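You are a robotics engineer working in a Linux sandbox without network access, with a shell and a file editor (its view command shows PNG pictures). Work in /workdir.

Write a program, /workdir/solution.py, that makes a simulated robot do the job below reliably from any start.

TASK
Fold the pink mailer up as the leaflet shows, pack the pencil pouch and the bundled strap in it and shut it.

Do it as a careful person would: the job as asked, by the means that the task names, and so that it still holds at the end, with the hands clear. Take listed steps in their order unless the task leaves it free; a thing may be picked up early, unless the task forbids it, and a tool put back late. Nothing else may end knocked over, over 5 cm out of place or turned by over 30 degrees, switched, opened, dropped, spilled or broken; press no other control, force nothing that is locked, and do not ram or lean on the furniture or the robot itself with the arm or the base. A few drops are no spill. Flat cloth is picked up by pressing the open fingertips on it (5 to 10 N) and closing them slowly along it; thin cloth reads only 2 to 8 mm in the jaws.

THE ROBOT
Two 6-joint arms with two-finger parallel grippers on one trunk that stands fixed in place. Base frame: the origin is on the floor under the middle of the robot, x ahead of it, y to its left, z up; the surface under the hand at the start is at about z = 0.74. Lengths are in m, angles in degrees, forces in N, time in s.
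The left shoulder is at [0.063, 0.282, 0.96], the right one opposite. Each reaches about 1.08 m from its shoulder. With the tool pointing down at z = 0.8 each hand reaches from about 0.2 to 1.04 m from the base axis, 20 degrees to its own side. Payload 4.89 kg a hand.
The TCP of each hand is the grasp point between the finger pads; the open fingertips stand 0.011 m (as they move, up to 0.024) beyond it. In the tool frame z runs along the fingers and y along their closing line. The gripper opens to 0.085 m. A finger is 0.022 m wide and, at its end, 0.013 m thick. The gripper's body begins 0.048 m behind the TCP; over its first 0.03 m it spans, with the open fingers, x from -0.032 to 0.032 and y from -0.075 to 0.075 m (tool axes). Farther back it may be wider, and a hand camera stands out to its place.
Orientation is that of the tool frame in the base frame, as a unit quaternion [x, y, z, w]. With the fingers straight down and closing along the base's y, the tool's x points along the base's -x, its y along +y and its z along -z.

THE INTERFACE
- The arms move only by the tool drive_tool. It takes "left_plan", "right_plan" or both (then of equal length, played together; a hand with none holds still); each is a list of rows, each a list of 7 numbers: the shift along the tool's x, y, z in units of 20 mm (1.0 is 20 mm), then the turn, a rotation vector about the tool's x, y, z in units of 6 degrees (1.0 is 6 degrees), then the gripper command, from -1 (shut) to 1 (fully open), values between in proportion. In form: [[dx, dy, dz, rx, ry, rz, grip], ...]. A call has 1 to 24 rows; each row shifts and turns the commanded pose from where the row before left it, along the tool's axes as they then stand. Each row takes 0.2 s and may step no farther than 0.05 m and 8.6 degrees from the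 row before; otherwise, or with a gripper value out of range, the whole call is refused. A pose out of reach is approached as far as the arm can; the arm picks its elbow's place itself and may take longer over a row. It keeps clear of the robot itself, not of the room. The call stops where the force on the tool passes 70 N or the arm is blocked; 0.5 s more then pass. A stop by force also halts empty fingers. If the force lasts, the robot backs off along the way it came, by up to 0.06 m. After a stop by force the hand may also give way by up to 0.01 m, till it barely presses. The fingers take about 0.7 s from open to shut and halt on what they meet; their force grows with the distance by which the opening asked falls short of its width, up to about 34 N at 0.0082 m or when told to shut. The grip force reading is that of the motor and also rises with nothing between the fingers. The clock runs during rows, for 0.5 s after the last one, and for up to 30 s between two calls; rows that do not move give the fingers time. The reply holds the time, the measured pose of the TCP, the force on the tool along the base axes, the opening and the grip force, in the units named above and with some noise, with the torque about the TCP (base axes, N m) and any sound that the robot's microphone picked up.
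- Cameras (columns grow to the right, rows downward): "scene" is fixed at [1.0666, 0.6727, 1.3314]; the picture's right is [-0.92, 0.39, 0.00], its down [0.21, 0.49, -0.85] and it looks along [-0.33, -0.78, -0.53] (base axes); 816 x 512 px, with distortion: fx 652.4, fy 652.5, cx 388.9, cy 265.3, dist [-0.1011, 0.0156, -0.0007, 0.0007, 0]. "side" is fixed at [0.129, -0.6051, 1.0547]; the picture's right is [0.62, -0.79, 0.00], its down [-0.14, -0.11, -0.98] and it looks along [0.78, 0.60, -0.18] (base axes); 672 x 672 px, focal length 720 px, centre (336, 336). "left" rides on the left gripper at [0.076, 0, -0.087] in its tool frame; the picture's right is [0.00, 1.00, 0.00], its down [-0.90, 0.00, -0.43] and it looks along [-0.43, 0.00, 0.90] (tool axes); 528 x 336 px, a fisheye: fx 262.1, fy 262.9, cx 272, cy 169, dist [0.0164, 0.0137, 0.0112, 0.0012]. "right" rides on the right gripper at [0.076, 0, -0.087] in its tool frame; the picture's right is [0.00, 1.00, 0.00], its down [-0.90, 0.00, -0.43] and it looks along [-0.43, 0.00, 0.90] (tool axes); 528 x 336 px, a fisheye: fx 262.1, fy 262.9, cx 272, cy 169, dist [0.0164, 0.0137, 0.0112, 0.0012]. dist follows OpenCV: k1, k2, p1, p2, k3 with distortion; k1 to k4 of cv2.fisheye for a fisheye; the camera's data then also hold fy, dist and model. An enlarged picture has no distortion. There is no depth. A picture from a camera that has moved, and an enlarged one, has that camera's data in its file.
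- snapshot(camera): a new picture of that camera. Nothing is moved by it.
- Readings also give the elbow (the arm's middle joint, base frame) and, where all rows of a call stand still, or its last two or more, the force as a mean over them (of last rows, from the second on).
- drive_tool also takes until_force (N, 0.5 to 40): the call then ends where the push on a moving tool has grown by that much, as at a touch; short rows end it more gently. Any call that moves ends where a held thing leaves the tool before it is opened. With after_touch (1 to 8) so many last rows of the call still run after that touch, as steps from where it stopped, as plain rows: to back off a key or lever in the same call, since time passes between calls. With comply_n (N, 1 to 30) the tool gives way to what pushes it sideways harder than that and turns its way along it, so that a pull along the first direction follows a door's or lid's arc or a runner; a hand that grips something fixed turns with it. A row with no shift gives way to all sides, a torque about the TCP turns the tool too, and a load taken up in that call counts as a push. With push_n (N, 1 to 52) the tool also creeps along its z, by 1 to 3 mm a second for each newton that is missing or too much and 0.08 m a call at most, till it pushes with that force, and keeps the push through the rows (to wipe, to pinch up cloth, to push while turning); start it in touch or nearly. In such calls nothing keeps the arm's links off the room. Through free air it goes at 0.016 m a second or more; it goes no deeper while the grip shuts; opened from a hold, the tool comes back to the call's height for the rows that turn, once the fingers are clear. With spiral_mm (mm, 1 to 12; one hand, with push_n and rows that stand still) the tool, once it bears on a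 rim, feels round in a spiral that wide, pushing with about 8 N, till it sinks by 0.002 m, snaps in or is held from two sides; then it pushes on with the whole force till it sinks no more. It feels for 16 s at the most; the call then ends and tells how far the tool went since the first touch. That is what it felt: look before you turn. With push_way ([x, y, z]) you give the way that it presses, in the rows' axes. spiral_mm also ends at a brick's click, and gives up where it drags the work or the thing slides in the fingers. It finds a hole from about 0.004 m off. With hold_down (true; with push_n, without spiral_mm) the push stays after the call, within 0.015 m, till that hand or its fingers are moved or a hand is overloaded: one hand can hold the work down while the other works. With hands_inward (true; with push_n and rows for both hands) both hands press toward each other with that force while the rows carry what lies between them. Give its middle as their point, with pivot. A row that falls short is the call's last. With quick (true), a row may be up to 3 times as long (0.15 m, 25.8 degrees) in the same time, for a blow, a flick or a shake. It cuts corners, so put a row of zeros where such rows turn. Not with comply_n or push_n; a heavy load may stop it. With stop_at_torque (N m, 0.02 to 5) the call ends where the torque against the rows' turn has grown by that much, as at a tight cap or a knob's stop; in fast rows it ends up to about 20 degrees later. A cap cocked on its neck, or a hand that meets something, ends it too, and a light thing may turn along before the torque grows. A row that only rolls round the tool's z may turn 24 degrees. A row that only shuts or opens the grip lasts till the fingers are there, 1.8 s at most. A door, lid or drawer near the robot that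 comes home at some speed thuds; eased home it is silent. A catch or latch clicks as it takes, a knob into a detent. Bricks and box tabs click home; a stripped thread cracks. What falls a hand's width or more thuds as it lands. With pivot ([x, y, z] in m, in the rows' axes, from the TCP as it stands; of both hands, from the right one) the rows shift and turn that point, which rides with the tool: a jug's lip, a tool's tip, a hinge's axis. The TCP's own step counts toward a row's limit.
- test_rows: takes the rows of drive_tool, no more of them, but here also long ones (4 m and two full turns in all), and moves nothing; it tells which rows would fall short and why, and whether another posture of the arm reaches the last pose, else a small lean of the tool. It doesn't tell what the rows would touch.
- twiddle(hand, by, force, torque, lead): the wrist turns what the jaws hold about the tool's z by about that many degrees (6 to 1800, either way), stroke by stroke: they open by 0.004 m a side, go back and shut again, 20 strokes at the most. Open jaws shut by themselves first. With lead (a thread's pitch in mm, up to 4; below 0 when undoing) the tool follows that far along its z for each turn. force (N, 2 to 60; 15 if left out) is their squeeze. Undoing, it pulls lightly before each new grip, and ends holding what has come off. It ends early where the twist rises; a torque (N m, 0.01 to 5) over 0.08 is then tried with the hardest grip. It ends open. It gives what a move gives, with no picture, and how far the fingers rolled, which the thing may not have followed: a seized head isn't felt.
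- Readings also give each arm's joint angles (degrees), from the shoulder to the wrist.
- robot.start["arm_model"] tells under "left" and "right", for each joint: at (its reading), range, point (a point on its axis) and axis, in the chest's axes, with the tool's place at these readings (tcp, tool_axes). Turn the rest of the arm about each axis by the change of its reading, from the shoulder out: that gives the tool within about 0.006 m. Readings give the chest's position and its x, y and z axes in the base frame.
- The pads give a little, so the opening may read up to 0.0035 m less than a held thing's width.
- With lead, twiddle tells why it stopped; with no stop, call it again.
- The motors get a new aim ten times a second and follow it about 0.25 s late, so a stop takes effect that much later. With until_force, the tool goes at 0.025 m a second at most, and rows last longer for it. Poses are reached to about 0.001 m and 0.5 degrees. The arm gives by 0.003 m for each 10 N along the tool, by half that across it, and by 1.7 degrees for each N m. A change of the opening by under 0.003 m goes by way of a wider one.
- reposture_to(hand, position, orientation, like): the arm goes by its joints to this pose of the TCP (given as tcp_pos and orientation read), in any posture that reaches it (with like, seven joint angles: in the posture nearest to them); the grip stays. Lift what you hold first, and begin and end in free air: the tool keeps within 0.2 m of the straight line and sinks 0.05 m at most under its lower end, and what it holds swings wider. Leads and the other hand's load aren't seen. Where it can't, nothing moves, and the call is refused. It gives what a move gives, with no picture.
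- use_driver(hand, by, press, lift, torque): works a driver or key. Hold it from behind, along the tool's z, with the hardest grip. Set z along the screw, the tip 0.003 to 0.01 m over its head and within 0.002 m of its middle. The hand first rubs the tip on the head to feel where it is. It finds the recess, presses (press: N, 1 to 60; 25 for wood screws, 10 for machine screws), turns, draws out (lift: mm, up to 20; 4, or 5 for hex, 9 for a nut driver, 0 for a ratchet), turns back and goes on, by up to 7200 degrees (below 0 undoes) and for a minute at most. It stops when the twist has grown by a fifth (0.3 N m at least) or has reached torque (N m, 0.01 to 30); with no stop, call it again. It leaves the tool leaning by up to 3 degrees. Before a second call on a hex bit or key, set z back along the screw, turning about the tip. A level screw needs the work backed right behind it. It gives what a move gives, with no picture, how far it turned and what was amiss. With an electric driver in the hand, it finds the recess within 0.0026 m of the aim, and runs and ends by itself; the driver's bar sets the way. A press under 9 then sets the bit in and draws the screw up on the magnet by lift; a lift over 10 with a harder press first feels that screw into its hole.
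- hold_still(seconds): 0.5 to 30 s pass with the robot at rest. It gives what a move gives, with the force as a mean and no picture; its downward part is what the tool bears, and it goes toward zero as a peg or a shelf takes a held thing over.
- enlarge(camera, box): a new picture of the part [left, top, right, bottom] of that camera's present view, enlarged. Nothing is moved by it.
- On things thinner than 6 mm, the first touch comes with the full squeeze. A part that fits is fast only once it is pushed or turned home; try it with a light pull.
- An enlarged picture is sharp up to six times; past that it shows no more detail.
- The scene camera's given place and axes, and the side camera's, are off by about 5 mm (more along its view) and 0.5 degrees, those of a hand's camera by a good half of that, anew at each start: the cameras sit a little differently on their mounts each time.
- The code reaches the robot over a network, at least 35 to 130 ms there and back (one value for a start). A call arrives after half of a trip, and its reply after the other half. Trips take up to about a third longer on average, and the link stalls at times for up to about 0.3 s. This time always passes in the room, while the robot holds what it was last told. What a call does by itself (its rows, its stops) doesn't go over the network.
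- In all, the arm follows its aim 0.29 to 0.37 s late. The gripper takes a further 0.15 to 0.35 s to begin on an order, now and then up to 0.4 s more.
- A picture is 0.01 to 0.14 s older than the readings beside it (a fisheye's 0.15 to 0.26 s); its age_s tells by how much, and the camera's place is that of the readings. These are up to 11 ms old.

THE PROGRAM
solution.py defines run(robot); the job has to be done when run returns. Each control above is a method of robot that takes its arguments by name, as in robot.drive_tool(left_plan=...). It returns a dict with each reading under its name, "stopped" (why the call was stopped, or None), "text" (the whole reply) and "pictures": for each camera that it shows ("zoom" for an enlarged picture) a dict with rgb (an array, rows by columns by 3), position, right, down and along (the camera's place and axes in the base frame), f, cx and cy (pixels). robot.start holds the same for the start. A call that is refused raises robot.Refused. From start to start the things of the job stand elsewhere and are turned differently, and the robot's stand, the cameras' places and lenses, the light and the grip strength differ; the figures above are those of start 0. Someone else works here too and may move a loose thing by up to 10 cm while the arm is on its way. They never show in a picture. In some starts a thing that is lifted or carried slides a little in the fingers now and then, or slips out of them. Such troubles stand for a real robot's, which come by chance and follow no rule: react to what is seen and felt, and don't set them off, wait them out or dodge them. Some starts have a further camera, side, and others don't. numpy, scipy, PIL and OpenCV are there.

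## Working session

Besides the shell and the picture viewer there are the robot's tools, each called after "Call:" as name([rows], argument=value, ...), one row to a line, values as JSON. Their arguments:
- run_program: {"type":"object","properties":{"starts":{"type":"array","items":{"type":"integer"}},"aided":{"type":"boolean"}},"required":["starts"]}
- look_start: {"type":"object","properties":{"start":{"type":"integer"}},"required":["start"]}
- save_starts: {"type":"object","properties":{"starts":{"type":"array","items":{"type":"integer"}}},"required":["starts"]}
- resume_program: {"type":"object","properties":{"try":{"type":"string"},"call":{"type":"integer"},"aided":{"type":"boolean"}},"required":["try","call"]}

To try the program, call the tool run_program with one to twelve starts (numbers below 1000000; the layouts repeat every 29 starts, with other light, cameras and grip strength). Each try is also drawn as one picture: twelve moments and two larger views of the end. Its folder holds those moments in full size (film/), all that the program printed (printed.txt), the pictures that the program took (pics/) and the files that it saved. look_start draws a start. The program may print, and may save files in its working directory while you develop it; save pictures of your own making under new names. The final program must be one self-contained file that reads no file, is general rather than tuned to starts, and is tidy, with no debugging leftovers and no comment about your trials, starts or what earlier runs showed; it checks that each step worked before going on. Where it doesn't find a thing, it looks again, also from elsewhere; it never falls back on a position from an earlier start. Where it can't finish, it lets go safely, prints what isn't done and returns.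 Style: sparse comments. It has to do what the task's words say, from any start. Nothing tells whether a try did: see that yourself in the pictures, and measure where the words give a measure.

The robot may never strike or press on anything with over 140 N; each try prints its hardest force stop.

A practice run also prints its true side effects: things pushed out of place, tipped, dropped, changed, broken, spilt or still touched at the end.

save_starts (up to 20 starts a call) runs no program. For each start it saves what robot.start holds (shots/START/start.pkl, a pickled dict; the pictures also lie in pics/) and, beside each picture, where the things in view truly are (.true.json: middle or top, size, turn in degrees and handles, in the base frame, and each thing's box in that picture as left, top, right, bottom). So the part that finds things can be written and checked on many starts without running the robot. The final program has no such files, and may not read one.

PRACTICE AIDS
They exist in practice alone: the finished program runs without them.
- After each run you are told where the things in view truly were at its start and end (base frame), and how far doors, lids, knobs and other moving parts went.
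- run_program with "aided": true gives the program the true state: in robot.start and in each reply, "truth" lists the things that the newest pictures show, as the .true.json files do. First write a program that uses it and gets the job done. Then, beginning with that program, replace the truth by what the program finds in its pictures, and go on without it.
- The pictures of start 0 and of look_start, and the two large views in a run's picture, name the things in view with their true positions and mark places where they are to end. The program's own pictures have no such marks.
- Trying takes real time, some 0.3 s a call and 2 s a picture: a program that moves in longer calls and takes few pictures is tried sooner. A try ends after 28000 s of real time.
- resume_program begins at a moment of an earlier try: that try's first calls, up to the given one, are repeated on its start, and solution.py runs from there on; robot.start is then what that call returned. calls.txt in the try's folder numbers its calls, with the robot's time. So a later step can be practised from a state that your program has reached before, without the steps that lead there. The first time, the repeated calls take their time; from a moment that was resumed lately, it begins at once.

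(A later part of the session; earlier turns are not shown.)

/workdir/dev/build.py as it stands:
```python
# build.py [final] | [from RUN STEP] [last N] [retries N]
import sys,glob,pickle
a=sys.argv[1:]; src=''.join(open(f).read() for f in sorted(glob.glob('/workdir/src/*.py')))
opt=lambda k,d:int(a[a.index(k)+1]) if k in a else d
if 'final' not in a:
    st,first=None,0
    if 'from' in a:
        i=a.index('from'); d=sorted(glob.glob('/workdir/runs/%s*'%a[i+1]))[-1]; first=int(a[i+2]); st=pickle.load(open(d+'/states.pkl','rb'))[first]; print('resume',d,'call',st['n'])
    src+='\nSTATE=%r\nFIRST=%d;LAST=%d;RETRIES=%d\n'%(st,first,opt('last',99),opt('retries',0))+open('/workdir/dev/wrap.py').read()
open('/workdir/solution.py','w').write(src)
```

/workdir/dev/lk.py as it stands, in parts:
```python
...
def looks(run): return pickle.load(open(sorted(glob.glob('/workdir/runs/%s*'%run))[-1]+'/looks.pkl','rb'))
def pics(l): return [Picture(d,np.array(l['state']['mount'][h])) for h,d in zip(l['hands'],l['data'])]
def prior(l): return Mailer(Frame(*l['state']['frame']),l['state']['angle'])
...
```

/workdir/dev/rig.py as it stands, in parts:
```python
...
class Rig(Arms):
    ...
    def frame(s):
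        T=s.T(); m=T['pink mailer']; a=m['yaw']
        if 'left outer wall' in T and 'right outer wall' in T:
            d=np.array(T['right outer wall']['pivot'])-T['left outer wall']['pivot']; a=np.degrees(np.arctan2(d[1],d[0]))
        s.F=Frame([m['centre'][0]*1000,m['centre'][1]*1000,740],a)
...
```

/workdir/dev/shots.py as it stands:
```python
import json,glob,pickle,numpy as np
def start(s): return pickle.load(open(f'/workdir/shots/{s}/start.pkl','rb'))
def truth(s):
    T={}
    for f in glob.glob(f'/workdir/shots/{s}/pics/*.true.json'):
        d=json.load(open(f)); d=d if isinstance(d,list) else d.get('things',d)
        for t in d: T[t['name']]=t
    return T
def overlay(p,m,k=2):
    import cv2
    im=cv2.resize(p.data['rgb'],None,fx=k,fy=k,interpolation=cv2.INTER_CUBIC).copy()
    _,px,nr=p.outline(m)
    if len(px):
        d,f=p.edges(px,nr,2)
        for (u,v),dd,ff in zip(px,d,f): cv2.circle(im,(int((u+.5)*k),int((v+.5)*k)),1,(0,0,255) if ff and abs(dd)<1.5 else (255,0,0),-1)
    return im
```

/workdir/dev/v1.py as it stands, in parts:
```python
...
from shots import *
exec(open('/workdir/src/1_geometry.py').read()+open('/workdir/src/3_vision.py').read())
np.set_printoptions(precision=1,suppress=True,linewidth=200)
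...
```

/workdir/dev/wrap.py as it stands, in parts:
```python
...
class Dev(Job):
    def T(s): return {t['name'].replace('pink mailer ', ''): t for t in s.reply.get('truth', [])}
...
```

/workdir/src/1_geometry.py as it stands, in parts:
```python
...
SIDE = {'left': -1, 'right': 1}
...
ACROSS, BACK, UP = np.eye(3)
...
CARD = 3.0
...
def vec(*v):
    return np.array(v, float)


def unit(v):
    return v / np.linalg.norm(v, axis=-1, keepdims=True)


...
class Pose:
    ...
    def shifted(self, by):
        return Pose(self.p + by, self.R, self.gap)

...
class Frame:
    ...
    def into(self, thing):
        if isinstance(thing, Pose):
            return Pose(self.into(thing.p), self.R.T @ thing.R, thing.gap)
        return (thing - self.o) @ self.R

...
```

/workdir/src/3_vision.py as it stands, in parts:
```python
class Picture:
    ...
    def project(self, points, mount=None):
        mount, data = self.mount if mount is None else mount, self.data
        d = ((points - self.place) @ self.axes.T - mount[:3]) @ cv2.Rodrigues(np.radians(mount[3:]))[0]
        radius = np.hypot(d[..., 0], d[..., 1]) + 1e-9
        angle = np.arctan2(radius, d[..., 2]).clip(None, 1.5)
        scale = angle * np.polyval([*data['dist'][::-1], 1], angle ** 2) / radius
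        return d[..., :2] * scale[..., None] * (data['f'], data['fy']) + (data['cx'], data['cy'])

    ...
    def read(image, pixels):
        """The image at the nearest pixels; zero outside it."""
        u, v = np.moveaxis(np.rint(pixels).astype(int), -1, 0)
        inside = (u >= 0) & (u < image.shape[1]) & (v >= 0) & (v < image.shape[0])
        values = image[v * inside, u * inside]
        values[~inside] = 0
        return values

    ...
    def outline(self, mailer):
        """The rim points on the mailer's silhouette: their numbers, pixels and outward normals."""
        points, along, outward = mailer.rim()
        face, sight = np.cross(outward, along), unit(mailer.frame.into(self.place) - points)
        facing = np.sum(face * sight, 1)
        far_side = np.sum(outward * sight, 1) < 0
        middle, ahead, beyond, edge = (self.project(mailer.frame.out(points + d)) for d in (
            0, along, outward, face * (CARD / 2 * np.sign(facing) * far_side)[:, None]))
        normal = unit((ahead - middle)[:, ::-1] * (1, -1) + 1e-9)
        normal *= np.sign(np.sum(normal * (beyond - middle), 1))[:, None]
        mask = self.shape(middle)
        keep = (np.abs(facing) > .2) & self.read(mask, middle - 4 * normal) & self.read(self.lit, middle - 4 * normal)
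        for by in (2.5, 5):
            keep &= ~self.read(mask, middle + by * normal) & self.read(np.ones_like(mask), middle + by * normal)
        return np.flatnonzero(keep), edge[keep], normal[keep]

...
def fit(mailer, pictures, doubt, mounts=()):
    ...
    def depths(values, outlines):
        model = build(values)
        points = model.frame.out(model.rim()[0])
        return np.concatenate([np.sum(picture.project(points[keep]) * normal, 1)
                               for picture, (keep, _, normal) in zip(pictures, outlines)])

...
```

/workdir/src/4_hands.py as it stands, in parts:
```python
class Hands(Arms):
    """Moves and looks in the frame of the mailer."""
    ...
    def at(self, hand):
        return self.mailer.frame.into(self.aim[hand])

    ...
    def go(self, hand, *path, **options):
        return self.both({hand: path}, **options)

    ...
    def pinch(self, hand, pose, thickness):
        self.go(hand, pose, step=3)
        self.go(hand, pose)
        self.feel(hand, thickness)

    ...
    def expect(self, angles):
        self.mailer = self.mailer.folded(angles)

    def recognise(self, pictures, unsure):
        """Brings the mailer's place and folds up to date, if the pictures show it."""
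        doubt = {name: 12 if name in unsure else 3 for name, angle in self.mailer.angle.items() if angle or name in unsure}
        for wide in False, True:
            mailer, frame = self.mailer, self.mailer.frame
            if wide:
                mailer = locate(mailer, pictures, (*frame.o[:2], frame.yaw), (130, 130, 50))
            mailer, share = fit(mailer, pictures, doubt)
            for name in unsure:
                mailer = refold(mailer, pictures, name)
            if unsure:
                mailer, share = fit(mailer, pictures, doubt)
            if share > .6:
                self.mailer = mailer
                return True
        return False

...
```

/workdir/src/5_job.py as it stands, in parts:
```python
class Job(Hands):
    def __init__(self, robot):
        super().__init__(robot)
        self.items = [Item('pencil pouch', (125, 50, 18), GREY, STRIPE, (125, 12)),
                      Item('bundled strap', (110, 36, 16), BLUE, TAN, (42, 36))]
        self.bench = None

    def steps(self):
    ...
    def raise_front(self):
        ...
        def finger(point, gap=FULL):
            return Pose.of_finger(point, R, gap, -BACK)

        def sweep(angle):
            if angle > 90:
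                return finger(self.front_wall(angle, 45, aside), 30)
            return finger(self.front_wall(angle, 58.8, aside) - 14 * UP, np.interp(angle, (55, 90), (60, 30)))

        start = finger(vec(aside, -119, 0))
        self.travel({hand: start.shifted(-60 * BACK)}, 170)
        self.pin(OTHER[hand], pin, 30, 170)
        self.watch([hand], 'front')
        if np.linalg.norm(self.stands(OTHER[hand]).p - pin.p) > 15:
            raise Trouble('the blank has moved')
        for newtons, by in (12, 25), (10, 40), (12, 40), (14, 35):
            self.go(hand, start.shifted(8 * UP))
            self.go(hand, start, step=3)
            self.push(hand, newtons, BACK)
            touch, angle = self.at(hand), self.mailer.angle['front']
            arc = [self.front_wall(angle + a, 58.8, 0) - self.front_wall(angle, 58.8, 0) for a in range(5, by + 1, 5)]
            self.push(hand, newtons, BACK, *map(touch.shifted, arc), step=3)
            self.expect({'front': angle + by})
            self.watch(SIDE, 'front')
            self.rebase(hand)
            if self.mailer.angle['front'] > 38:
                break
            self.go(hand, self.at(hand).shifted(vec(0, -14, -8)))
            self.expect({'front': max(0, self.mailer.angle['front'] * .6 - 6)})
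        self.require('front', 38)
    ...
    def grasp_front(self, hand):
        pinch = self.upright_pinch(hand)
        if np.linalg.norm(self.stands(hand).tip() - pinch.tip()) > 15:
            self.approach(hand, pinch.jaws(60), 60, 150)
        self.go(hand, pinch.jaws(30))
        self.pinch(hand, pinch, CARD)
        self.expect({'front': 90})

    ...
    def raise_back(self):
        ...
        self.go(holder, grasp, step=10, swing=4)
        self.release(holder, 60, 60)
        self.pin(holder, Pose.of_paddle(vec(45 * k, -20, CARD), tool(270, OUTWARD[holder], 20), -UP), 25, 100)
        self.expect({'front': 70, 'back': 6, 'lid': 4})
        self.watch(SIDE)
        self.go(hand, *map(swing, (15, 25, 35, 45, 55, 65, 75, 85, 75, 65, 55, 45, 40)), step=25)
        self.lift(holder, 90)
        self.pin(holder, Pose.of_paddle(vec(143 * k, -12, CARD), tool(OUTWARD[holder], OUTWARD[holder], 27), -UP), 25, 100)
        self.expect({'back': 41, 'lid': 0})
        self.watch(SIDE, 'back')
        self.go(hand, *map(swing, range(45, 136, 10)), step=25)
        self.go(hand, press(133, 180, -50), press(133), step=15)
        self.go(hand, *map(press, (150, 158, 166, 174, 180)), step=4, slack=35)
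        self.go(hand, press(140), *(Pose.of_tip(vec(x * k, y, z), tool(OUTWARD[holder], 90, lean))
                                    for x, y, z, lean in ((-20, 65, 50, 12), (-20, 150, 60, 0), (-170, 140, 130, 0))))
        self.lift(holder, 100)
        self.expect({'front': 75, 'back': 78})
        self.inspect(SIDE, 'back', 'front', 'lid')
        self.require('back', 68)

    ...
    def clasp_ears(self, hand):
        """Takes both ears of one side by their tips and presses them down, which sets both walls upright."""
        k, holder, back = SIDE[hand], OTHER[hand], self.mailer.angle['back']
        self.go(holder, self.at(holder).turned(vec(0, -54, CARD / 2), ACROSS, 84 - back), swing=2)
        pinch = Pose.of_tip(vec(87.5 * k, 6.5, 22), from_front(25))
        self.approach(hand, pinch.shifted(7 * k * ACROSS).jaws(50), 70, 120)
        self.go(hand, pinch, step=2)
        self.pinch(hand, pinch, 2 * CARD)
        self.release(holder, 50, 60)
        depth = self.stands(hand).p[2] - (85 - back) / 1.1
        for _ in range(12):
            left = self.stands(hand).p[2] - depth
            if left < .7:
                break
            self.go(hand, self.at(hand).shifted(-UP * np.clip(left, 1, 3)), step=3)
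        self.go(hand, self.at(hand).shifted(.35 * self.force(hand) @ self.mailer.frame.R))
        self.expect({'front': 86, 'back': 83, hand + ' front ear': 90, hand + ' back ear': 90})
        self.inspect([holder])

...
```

View /workdir/tmp/m.png

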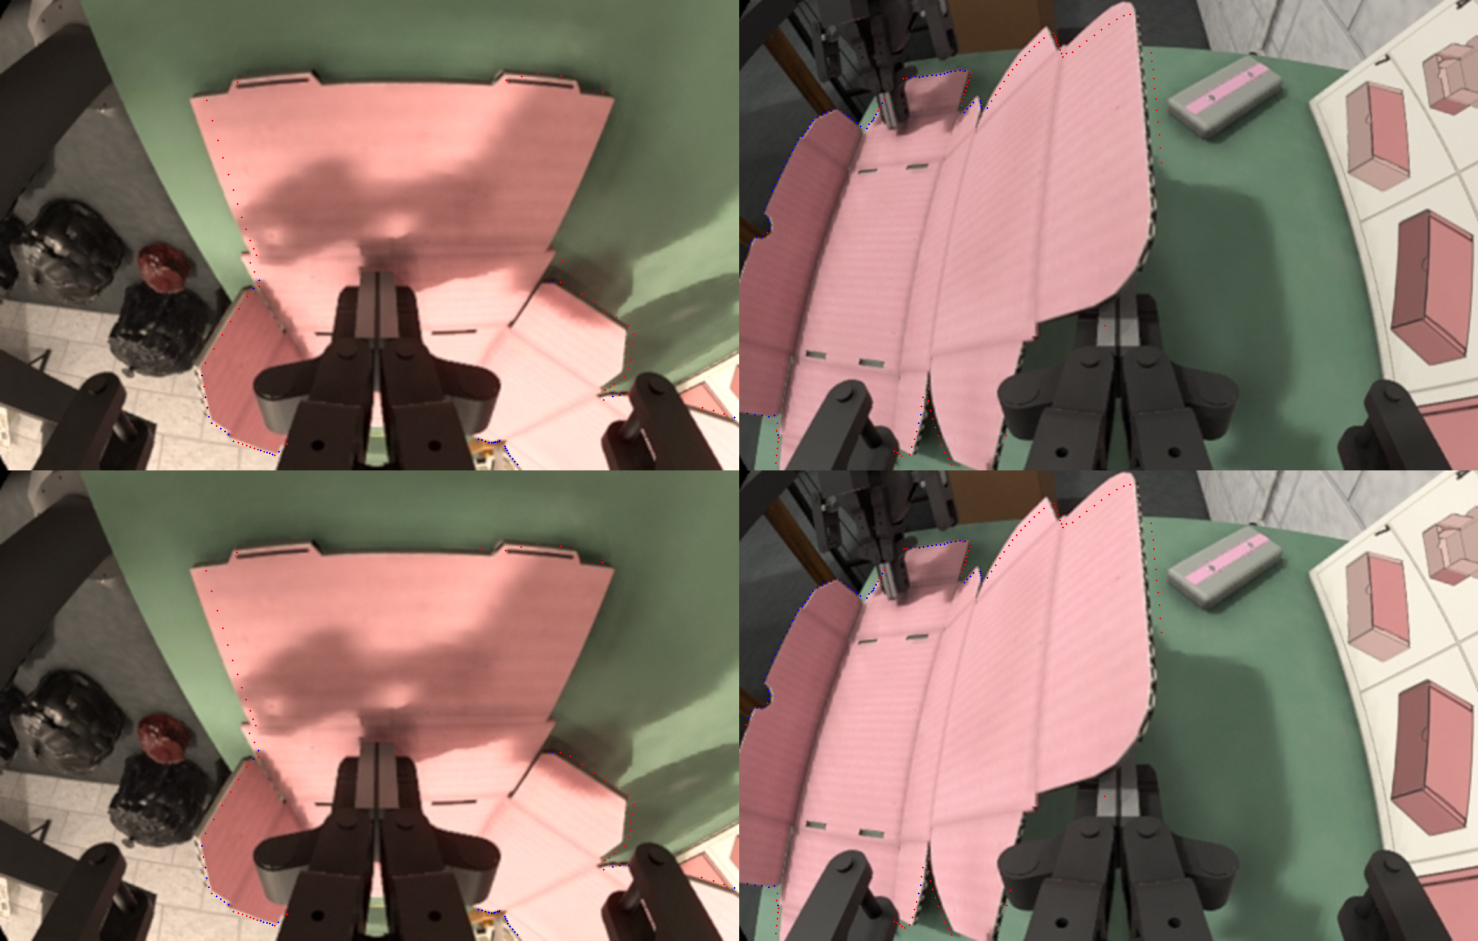

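```bash
cd /workdir; python - <<'E'
import re
p='src/3_vision.py'; s=open(p).read()
s=s.replace('''        """The rim points on the mailer's silhouette: their numbers, pixels and outward normals."""''','''        """The rim points on the mailer's silhouette: their numbers, pixels and outward normals, longer where near."""''')
s=s.replace('''        face, sight = np.cross(outward, along), unit(mailer.frame.into(self.place) - points)
        facing = np.sum(face * sight, 1)
''','''        face, sight = np.cross(outward, along), mailer.frame.into(self.place) - points
        facing = np.sum(face * unit(sight), 1)
''')
s=s.replace('''        normal *= np.sign(np.sum(normal * (beyond - middle), 1))[:, None]
''','''        normal *= np.sign(np.sum(normal * (beyond - middle), 1, keepdims=True) + 1e-9)
        normal *= (300 / np.linalg.norm(sight, axis=1, keepdims=True)).clip(1, 3)
''')
s=s.replace("np.sum(picture.project(points[keep]) * normal, 1)\n","np.sum(picture.project(points[keep]) * normal, 1) / np.sum(normal ** 2, 1)\n")
open(p,'w').write(s)
p='src/4_hands.py'; s=open(p).read()
s=s.replace("doubt = {name: 12 if name in unsure else 3 for name, angle in self.mailer.angle.items() if angle or name in unsure}","doubt = {name: 12 if name in unsure else 3 for name, angle in self.mailer.angle.items()\n                 if angle or name in unsure}")
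open(p,'w').write(s)
p='src/5_job.py'; s=open(p).read()
s=s.replace("self.pinch(hand, pinch, 2 * CARD)","self.pinch(hand, pinch, CARD)")
s=s.replace("self.expect({'back': 41, 'lid': 0})","self.expect({'back': 41, 'lid': 2})")
open(p,'w').write(s)
E
cat > dev/allk.py <<'E'
# allk.py RUN.. : refit all saved looks, print share and errors against truth
import sys; sys.path.insert(0,'/workdir/dev')
from lk import *
import lk
TN = {'front': 'front wall', 'back': 'back wall', 'lid': 'lid', 'tuck': 'tuck flap'}
for h in SIDE: TN.update({h + ' front ear': h + ' front ear', h + ' back ear': h + ' back ear', h + ' wing': h + ' lid wing', h + ' outer': h + ' outer wall', h + ' top': h + ' wall top', h + ' inner': h + ' inner wall'})
_f=lk.fit; Q=[]
def f(*a):
    m,q=_f(*a); Q.append(round(float(q),2)); return m,q
lk.fit=f
def one(a):
    r,i=a; l=looks(r)[i]
    if 'unsure' not in l: return
    h=Hands.__new__(Hands); h.mailer=prior(l); Q.clear(); t=time.time(); ok=h.recognise(pics(l),l['unsure']); T=l['truth']; out=''
    if 'pink mailer' in T:
        m=T['pink mailer']; a=m['yaw']
        if 'left outer wall' in T and 'right outer wall' in T:
            d=np.array(T['right outer wall']['pivot'])-T['left outer wall']['pivot']; a=np.degrees(np.arctan2(d[1],d[0]))
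        e=h.mailer.frame.into(np.array(m['centre'])*1000); out='%.1f %.1f y%.1f'%(e[0],e[1],a-h.mailer.frame.yaw)
    for n,tn in TN.items():
        if tn in T and abs(T[tn]['now']-h.mailer.angle[n])>3 and (h.mailer.angle[n] or T[tn]['now']>5): out+=' %s=%.0f(%.0f)'%(''.join(w[0] for w in n.split()),T[tn]['now'],h.mailer.angle[n])
    return '%s L%d %s %s %s %s'%(r[4:],i,l['where'][-16:],'' if ok else 'FAIL',Q[-2:],out)
if __name__=='__main__':
    from multiprocessing import Pool
    jobs=[(r,i) for r in sys.argv[1:] for i in range(len(looks(r)))]
    for o in Pool(4).map(one,jobs):
        if o: print(o)
E
nproc; python dev/allk.py 060_start7 060_start3 060_start1 060_start8
```

```text
2
start7 L2 raise_front:787  [0.97, 0.97] -0.9 0.0 y0.3
start7 L3 raise_front:798  [0.45, 0.82] -0.0 -2.7 y0.1
start7 L4 raise_front:798  [0.7, 0.84] -0.5 -3.0 y-0.3
start7 L5 raise_front:798  [0.75, 0.85] -0.5 -2.9 y-0.1
start7 L6 raise_front:798  [0.83, 0.83] -0.7 -2.2 y-0.3
start7 L7 raise_front:809  [0.93, 0.93] 0.4 -0.0 y-0.3
start7 L8 carry:841  [0.91, 0.91] 0.7 -0.9 y-0.0
start7 L9 raise_back:870  [0.93] 0.5 -0.8 y0.3
start7 L10 raise_back:875  [0.78, 0.77] 0.8 -1.3 y-0.0
start7 L11 raise_back:875  [0.78, 0.78] 0.7 -1.3 y-0.0
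start3 L2 raise_front:787  [0.96, 0.96] 0.5 0.8 y-0.3
start3 L3 raise_front:798  [0.57, 0.86] -1.0 -1.5 y-0.1
start3 L4 raise_front:798  [0.62, 0.83] -0.5 -1.5 y-0.4
start3 L5 raise_front:798  [0.95, 0.95] -0.3 0.4 y0.1
start3 L6 raise_front:809  [0.96, 0.96] 0.9 0.5 y-0.0
start3 L7 carry:841  [0.95, 0.95] 1.1 0.3 y-0.1
start3 L8 raise_back:870  [0.96] 0.1 0.2 y-0.6
start3 L9 raise_back:875  [0.89, 0.89] -0.2 0.0 y-0.3 f=67(64)
start3 L10 raise_back:883  [0.85, 0.85] 1.0 -0.2 y-0.4
start3 L11 6/hold_front:891  [0.8] 0.9 -0.2 y0.0
start3 L12 87/fold_ears:907  [0.92, 0.92] 0.7 0.2 y-0.2 lfe=80(75)
start1 L2 raise_front:787  [0.98, 0.98] 1.0 1.3 y0.0
start1 L3 raise_front:798  [0.97, 0.97] 0.8 1.1 y-0.2
start1 L4 raise_front:798  [0.95, 0.95] 1.3 0.5 y-0.3
start1 L5 raise_front:809  [0.93, 0.93] -0.2 -1.3 y0.2
start1 L6 carry:841  [0.94, 0.94] -1.0 -1.6 y0.2
start1 L7 raise_back:870  [0.96] -0.9 -1.9 y0.0
start1 L8 raise_back:875  [0.85, 0.85] 0.5 0.2 y-0.2
start1 L9 raise_back:883  [0.85, 0.85] -1.1 -0.1 y-0.0
start1 L10 6/hold_front:891  [0.75] -1.4 -1.6 y-0.1
start1 L11 87/fold_ears:907  [0.9, 0.89] -1.2 -1.3 y-0.2 lfe=78(75)
start8 L2 raise_front:787  [0.95, 0.95] 0.3 2.3 y-0.2
start8 L3 raise_front:798  [0.85, 0.85] 0.3 0.7 y0.2
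start8 L4 raise_front:798  [0.83, 0.83] 1.4 0.1 y0.3
start8 L5 raise_front:809  [0.91, 0.91] 0.4 0.2 y-0.2
start8 L6 carry:841  [0.91, 0.91] -1.4 0.1 y-0.1
start8 L7 raise_back:870  [0.64] -1.6 0.2 y-0.4
start8 L8 raise_back:875  [0.72, 0.73] -1.1 1.9 y-0.1
start8 L9 raise_back:883  [0.82, 0.82] -0.4 -0.2 y-0.3
start8 L10 6/hold_front:891  [0.7] -1.2 0.4 y0.0
start8 L11 87/fold_ears:907  [0.85, 0.85] -2.3 0.2 y-0.3 lfe=80(75)
```

```bash
cd /workdir; for s in 7 3 1 8; do echo == $s; grep 'raise_front' runs/060_start$s*/log.txt | cut -c1-130 | sed -n '5,40p' | grep -v ':79[12]' | sed 's/raise_front//'; done
```

```text
== 7
SEE #14 L2 :787 True [0.97, 0.97] box -0.9 0.0 y0.3 t0 |
  #17 :793 l [-37. -65.   6.] w85.0 F [-1. -4.  1.] box -1.2 2.2 y-0.2 t0 |  
  #18 :796 l [-36. -32.  29.] w84.7 F [ 0.  0. -0.] box -1.2 2.2 y-0.2 t0 |  
SEE #21 L3 :798 True [0.51, 0.76] box -0.1 -2.9 y0.1 t0 |
  #22 :802 l [-34. -37.  20.] w84.7 F [ 0. -1.  0.] box -0.1 -2.9 y-0.2 t0 |  
  #25 :793 l [-36. -73.   3.] w85.0 F [-0. -4.  3.] box -0.1 -2.9 y-0.2 t0 |  
  #26 :796 l [-36. -50.  41.] w85.0 F [-0.  1. -1.] box -0.6 -2.1 y-0.6 t0 |  
SEE #29 L4 :798 True [0.63, 0.78] box -0.8 -3.1 y-0.4 t0 |
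  #30 :802 l [-37. -49.  32.] w84.7 F [-1.  0. -0.] box -0.8 -3.1 y-0.2 t0 |  
  #33 :793 l [-36. -73.   2.] w85.0 F [-0. -9.  3.] box -0.8 -3.1 y-0.2 t0 |  
  #34 :796 l [-36. -53.  40.] w84.7 F [-0. -1.  0.] box -0.8 -3.1 y-0.4 t0 | f=6  
SEE #37 L5 :798 True [0.63, 0.72] box -0.9 -2.9 y-0.3 t0 | f=6
  #38 :802 l [-36. -52.  33.] w84.9 F [-0.  0.  0.] box -1.5 -2.0 y-0.3 t0 | f=6  
  #41 :793 l [-35. -71.   3.] w85.0 F [-0. -7.  5.] box -1.5 -2.0 y-0.3 t0 | f=6  
  #42 :796 l [-35. -59.  34.] w85.0 F [-2. -6. -0.] box -1.5 -2.0 y-0.7 t0 | f=40  
SEE #45 L6 :798 True [0.73, 0.73] box -0.9 -2.8 y-0.3 t0 | f=44
  #46 :805 l [-34. -38.  47.] w30.4 F [ 1. -1.  1.] box -0.9 -2.8 y-0.3 t0 | f=96  
  #47 :806 l [-35. -54.  36.] w60.4 F [-0. -0. -1.] box -0.9 -2.8 y-0.3 t0 | f=69  
  #48 :807 r [ 4. 26. 21.] w0.0 F [ 1. -0. -0.] box -0.9 -2.8 y-0.3 t0 | f=69  
  #50 :809 r [219. -31. 172.] w0.0 F [-0.  0. -1.] box -0.9 -2.8 y-0.3 t0 | f=69  
SEE #52 L7 :809 True [0.93, 0.93] box 0.4 -0.0 y-0.3 t0 | f=69
== 3
SEE #15 L2 :787 True [0.96, 0.96] box 0.5 0.8 y-0.3 t0 |
  #18 :793 r [ 35. -63.   6.] w85.0 F [ 0. -1.  2.] box 0.5 0.8 y0.0 t0 |  
  #19 :796 r [ 35. -24.  29.] w85.0 F [-0.  0.  1.] box 0.5 0.8 y0.0 t0 |  
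SEE #22 L3 :798 True [0.59, 0.75] box -0.8 -1.4 y-0.1 t0 |
  #23 :802 r [ 34. -25.  21.] w85.0 F [-0.  1.  1.] box -0.8 -0.4 y-0.1 t0 |  
  #26 :793 r [ 35. -71.   3.] w85.0 F [ 1. -4.  4.] box -0.8 -0.4 y-0.1 t0 |  
  #27 :796 r [ 35. -46.  40.] w85.0 F [-0.  0.  0.] box -0.9 0.6 y-0.1 t0 | f=4  
SEE #30 L4 :798 True [0.6, 0.78] box -0.6 -1.7 y-0.4 t0 | f=4
  #31 :802 r [ 36. -48.  32.] w85.0 F [ 0. -1.  1.] box -0.6 -1.7 y-0.4 t0 | f=4  
  #34 :793 r [ 34. -71.   3.] w85.0 F [ 1. -6.  5.] box -0.6 -1.7 y-0.4 t0 | f=4  
  #35 :796 r [ 34. -56.  39.] w85.0 F [ 2. -5. -1.] box -0.7 -0.7 y0.2 t0 | f=42  
SEE #38 L5 :798 True [0.77, 0.78] box -0.1 0.4 y0.2 t0 | f=46
  #39 :805 r [ 36. -38.  47.] w30.2 F [ 1. -1.  0.] box -0.1 1.4 y0.2 t0 | f=92  
  #40 :806 r [ 35. -55.  36.] w60.5 F [ 0.  0. -0.] box -0.1 1.4 y0.2 t0 | f=68  
  #41 :807 l [-5. 29. 23.] w0.0 F [-1.  0.  1.] box -0.1 1.4 y0.2 t0 | f=68  
  #43 :809 l [-218.  -30.  170.] w0.0 F [-0. -0. -1.] box -0.1 1.4 y0.2 t0 | f=68  
SEE #45 L6 :809 True [0.96, 0.96] box 0.9 0.5 y-0.0 t0 | f=68
== 1
SEE #14 L2 :787 True [0.98, 0.98] box 0.9 1.3 y0.0 t0 |
  #17 :793 r [ 36. -67.   3.] w85.0 F [ 1. -6.  2.] box 1.7 3.4 y0.2 t0 |  
  #18 :796 r [ 36. -61.  27.] w85.0 F [ 3. -8. -1.] box 1.7 3.4 y0.0 t0 | f=23  
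SEE #21 L3 :798 True [0.91, 0.91] box 0.5 1.3 y-0.4 t0 | f=24
  #22 :802 r [ 33. -73.  20.] w85.0 F [-0.  0.  0.] box 0.5 1.3 y-0.4 t0 | f=7  
  #25 :793 r [ 35. -67.   3.] w85.0 F [ 1. -4.  0.] box 0.5 1.3 y-0.4 t0 | f=7  
  #26 :796 r [ 35. -52.  39.] w85.0 F [ 0. -3. -2.] box 1.2 2.0 y-0.4 t1 | f=44  
SEE #29 L4 :798 True [0.92, 0.92] box 1.1 0.4 y-0.3 t0 | f=48
  #30 :805 r [ 35. -36.  47.] w30.1 F [-1. -1.  1.] box 1.1 0.4 y0.1 t0 | f=94  
  #31 :806 r [ 36. -53.  36.] w59.8 F [-0. -1.  0.] box 1.1 0.4 y-0.1 t0 | f=68  
  #32 :807 l [-3. 30. 26.] w0.0 F [0. 0. 0.] box 1.1 0.4 y0.1 t0 | f=68  
  #34 :809 l [-218.  -31.  170.] w0.0 F [-0. -0.  0.] box 1.1 0.4 y0.1 t0 | f=68  
SEE #36 L5 :809 True [0.93, 0.93] box -0.2 -1.3 y0.2 t0 | f=68
== 8
SEE #15 L2 :787 True [0.95, 0.95] box 0.3 2.2 y-0.2 t0 |
  #18 :793 r [ 36. -66.   3.] w85.0 F [ 0. -4.  2.] box 0.5 3.2 y0.1 t0 |  
  #19 :796 r [ 36. -60.  26.] w85.0 F [ 2. -9. -1.] box -0.3 5.3 y-0.2 t0 | f=22  
SEE #22 L3 :798 True [0.65, 0.65] box 0.8 0.6 y0.3 t0 | f=24
  #23 :802 r [ 36. -74.  19.] w85.0 F [0. 0. 0.] box 0.8 0.6 y0.3 t0 | f=7  
  #26 :793 r [ 35. -68.   3.] w85.0 F [ 1. -5.  2.] box 1.8 0.5 y0.3 t0 | f=7  
  #27 :796 r [ 35. -54.  37.] w85.0 F [-0. -4. -1.] box 1.8 0.5 y0.3 t0 | f=43  
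SEE #30 L4 :798 True [0.71, 0.71] box 1.2 0.9 y0.1 t0 | f=47
  #31 :805 r [ 36. -39.  47.] w29.8 F [ 0. -1.  1.] box 1.2 0.9 y0.0 t0 | f=90  
  #32 :806 r [ 34. -52.  37.] w59.9 F [ 0. -0.  1.] box 1.2 0.9 y0.0 t0 | f=68  
  #33 :807 l [-2. 32. 23.] w0.0 F [-0.  0.  0.] box 1.2 0.9 y0.1 t0 | f=68  
  #35 :809 l [-220.  -32.  170.] w0.0 F [ 0. -0. -0.] box 1.2 0.9 y0.1 t0 | f=68  
SEE #37 L5 :809 True [0.91, 0.91] box 0.4 0.2 y-0.2 t0 | f=68
```

```bash
cd /workdir; for s in 7 3 1 8; do grep 'raise_front:792' runs/060_start$s*/log.txt | cut -c1-100 | sed 's/raise_front//'; done; grep -n "def front" -A32 dev/st.py | head -60; sed -n 16,19p runs/060_start7*/calls.txt | cut -c1-700
```

```text
  #16 :792 l [-36. -76.   4.] w84.9 F [-1.  1.  1.] box -0.9 0.0 y0.0 t0 |  
  #24 :792 l [-36. -78.   3.] w85.0 F [-1. -1.  2.] box -0.1 -2.9 y-0.2 t0 |  
  #32 :792 l [-35. -77.   3.] w85.0 F [1. 1. 1.] box -0.8 -3.1 y-0.2 t0 |  
  #40 :792 l [-35. -77.   3.] w85.0 F [0. 0. 3.] box -1.5 -2.0 y-0.3 t0 | f=6  
  #17 :792 r [ 35. -76.   4.] w85.0 F [-0. -1.  1.] box 0.5 0.8 y0.0 t0 |  
  #25 :792 r [ 35. -77.   3.] w85.0 F [0. 1. 3.] box -0.8 -0.4 y-0.1 t0 |  
  #33 :792 r [ 35. -76.   4.] w85.0 F [1. 0. 3.] box -0.6 -1.7 y-0.4 t0 | f=4  
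  #16 :792 r [ 36. -76.   3.] w85.0 F [-0.  0.  1.] box 1.7 2.0 y0.0 t0 |  
  #24 :792 r [ 35. -77.   4.] w85.0 F [-0. -1.  0.] box 0.5 1.3 y-0.4 t0 | f=7  
  #17 :792 r [ 35. -76.   3.] w85.0 F [-0. -1.  1.] box 0.3 2.2 y-0.2 t0 |  
  #25 :792 r [ 35. -76.   3.] w85.0 F [-0.  1.  3.] box 0.8 0.6 y0.3 t0 | f=7  
9:def front(s,A='left',B='right',X=35):
10-    pa=paddle(vec(-10,40,3),tool(135,135,33),-UP)
11-    R=tool(0,-90,4); near=lambda p,w=FULL:Pose.of_tip(p,R,w,y=w/2)
12-    pb=near(vec(X,-119,.45))
13-    s.high(A,pa); s.pin(A,pa,30); s.high(B,pb)
14-    for N,aa in ((12,(5,10,15,20,25)),(10,(5,10,15,20,25,30,35,40))):
15-        s.frame()
16-        s.go(B,pb.shifted(UP*8)); s.go(B,pb.shifted(-UP*.5),step=3)
17-        s.push(B,N,*[s.at(B)]*5,to=Y_)
18-        p=s.at(B); a0=s.ang('front wall')
19-        s.push(B,N,*[p.shifted(fwall(X,a+a0,58.8)-fwall(X,a0,58.8)) for a in aa],to=Y_,step=3); s.log('lift',B)
20-        s.rebase(B)
21-        if N==12: s.go(B,s.at(B).shifted(vec(0,-14,-8)),loose=True)
22-    s.frame()
23-    def sweep(a):
24-        if a<=90: return near(fwall(X,a,58.8)-UP*14,np.interp(a,(55,90),(60,30)))
25-        return near(fwall(X,a,45),30)
26-    s.go(B,*[sweep(a) for a in (60,70,80,90,100,110,120,130,137,143)],step=8); s.log('over',B)
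27-    s.go(B,*[sweep(a) for a in (130,115,100,90)]); s.lift(A,30); s.go(A,s.at(A).shifted(vec(-120,0,130))); s.frame()
28-    g=Pose.of_tip(vec(X,-54,32),tool(0),0)
29-    s.go(B,g.jaws(30)); s.go(B,g); s.log('pinch',B)
30-def carry(s,h,to):
31-    g=s.at(h); tilt=lambda p:p.turned(vec(0,270,0),X_,-14)
32-    s.go(h,tilt(g),step=10,swing=4); s.wait(1); s.log('tilted',h)
33-    s.F=to; s.go(h,tilt(g),step=15,swing=3); s.go(h,g,step=10); s.wait(1); s.log('carried',h)
34-def back(s,A='right',B='left'):
35-    g=s.at(A)
36-    s.go(A,g.turned(vec(215,50,0),vec(-145,215,0),16),step=10,swing=4); s.log('rolled',A)
37-    R=tool(0,180,52)
38-    push=lambda a,r=187:Pose.of_tip(bwall(-63,a,r,0)+(vec(0,0,-14)*np.cos(np.radians(min(a,90)))+bwall(0,a,0,10)-bwall(0,a,0,0)),R,0)
39-    p=Pose.of_tip(vec(-60,238,12),R,0); s.high(B,p.shifted(-X_*70)); s.go(B,p.shifted(-X_*70),p); s.log('under',B)
40-    s.go(A,g,swing=4,step=10); s.grip(A,60); s.go(A,s.at(A).shifted(UP*60)); s.log('rests'); assert s.T()['pink mailer']['centre'][2]<.755
41-    pa=paddle(vec(45,-20,3),tool(270,0,20),-UP)
16 46.8 s drive_tool
17 48.5 s drive_tool
18 51.3 s drive_tool
19 52.4 s hold_still
```

```bash
cd /workdir; python - <<'E'
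p='src/5_job.py'; s=open(p).read()
s=s.replace("start = finger(vec(aside, -119, 0))","start = finger(vec(aside, -119, -1.5))")
s=s.replace('''        for newtons, by in (12, 25), (10, 40), (12, 40), (14, 35):
            self.go(hand, start.shifted(8 * UP))
''','''        for _ in range(6):
            angle = self.mailer.angle['front']
            newtons, by = (12, 25) if angle < 3 else (10, 40)
            self.go(hand, start.shifted(8 * UP))
''')
s=s.replace('''            touch, angle = self.at(hand), self.mailer.angle['front']
''','')
s=s.replace("*map(touch.shifted, arc)","*map(self.at(hand).shifted, arc)")
s=s.replace("self.expect({'front': 75, 'back': 78})","self.expect({'front': 70, 'back': 80, 'left back ear': -12, 'right back ear': -12})")
s=s.replace("        self.bench = None\n","        self.bench = self.carrier = self.closer = None\n")
open(p,'w').write(s)
E
python dev/build.py
```

```text
(no output)
```

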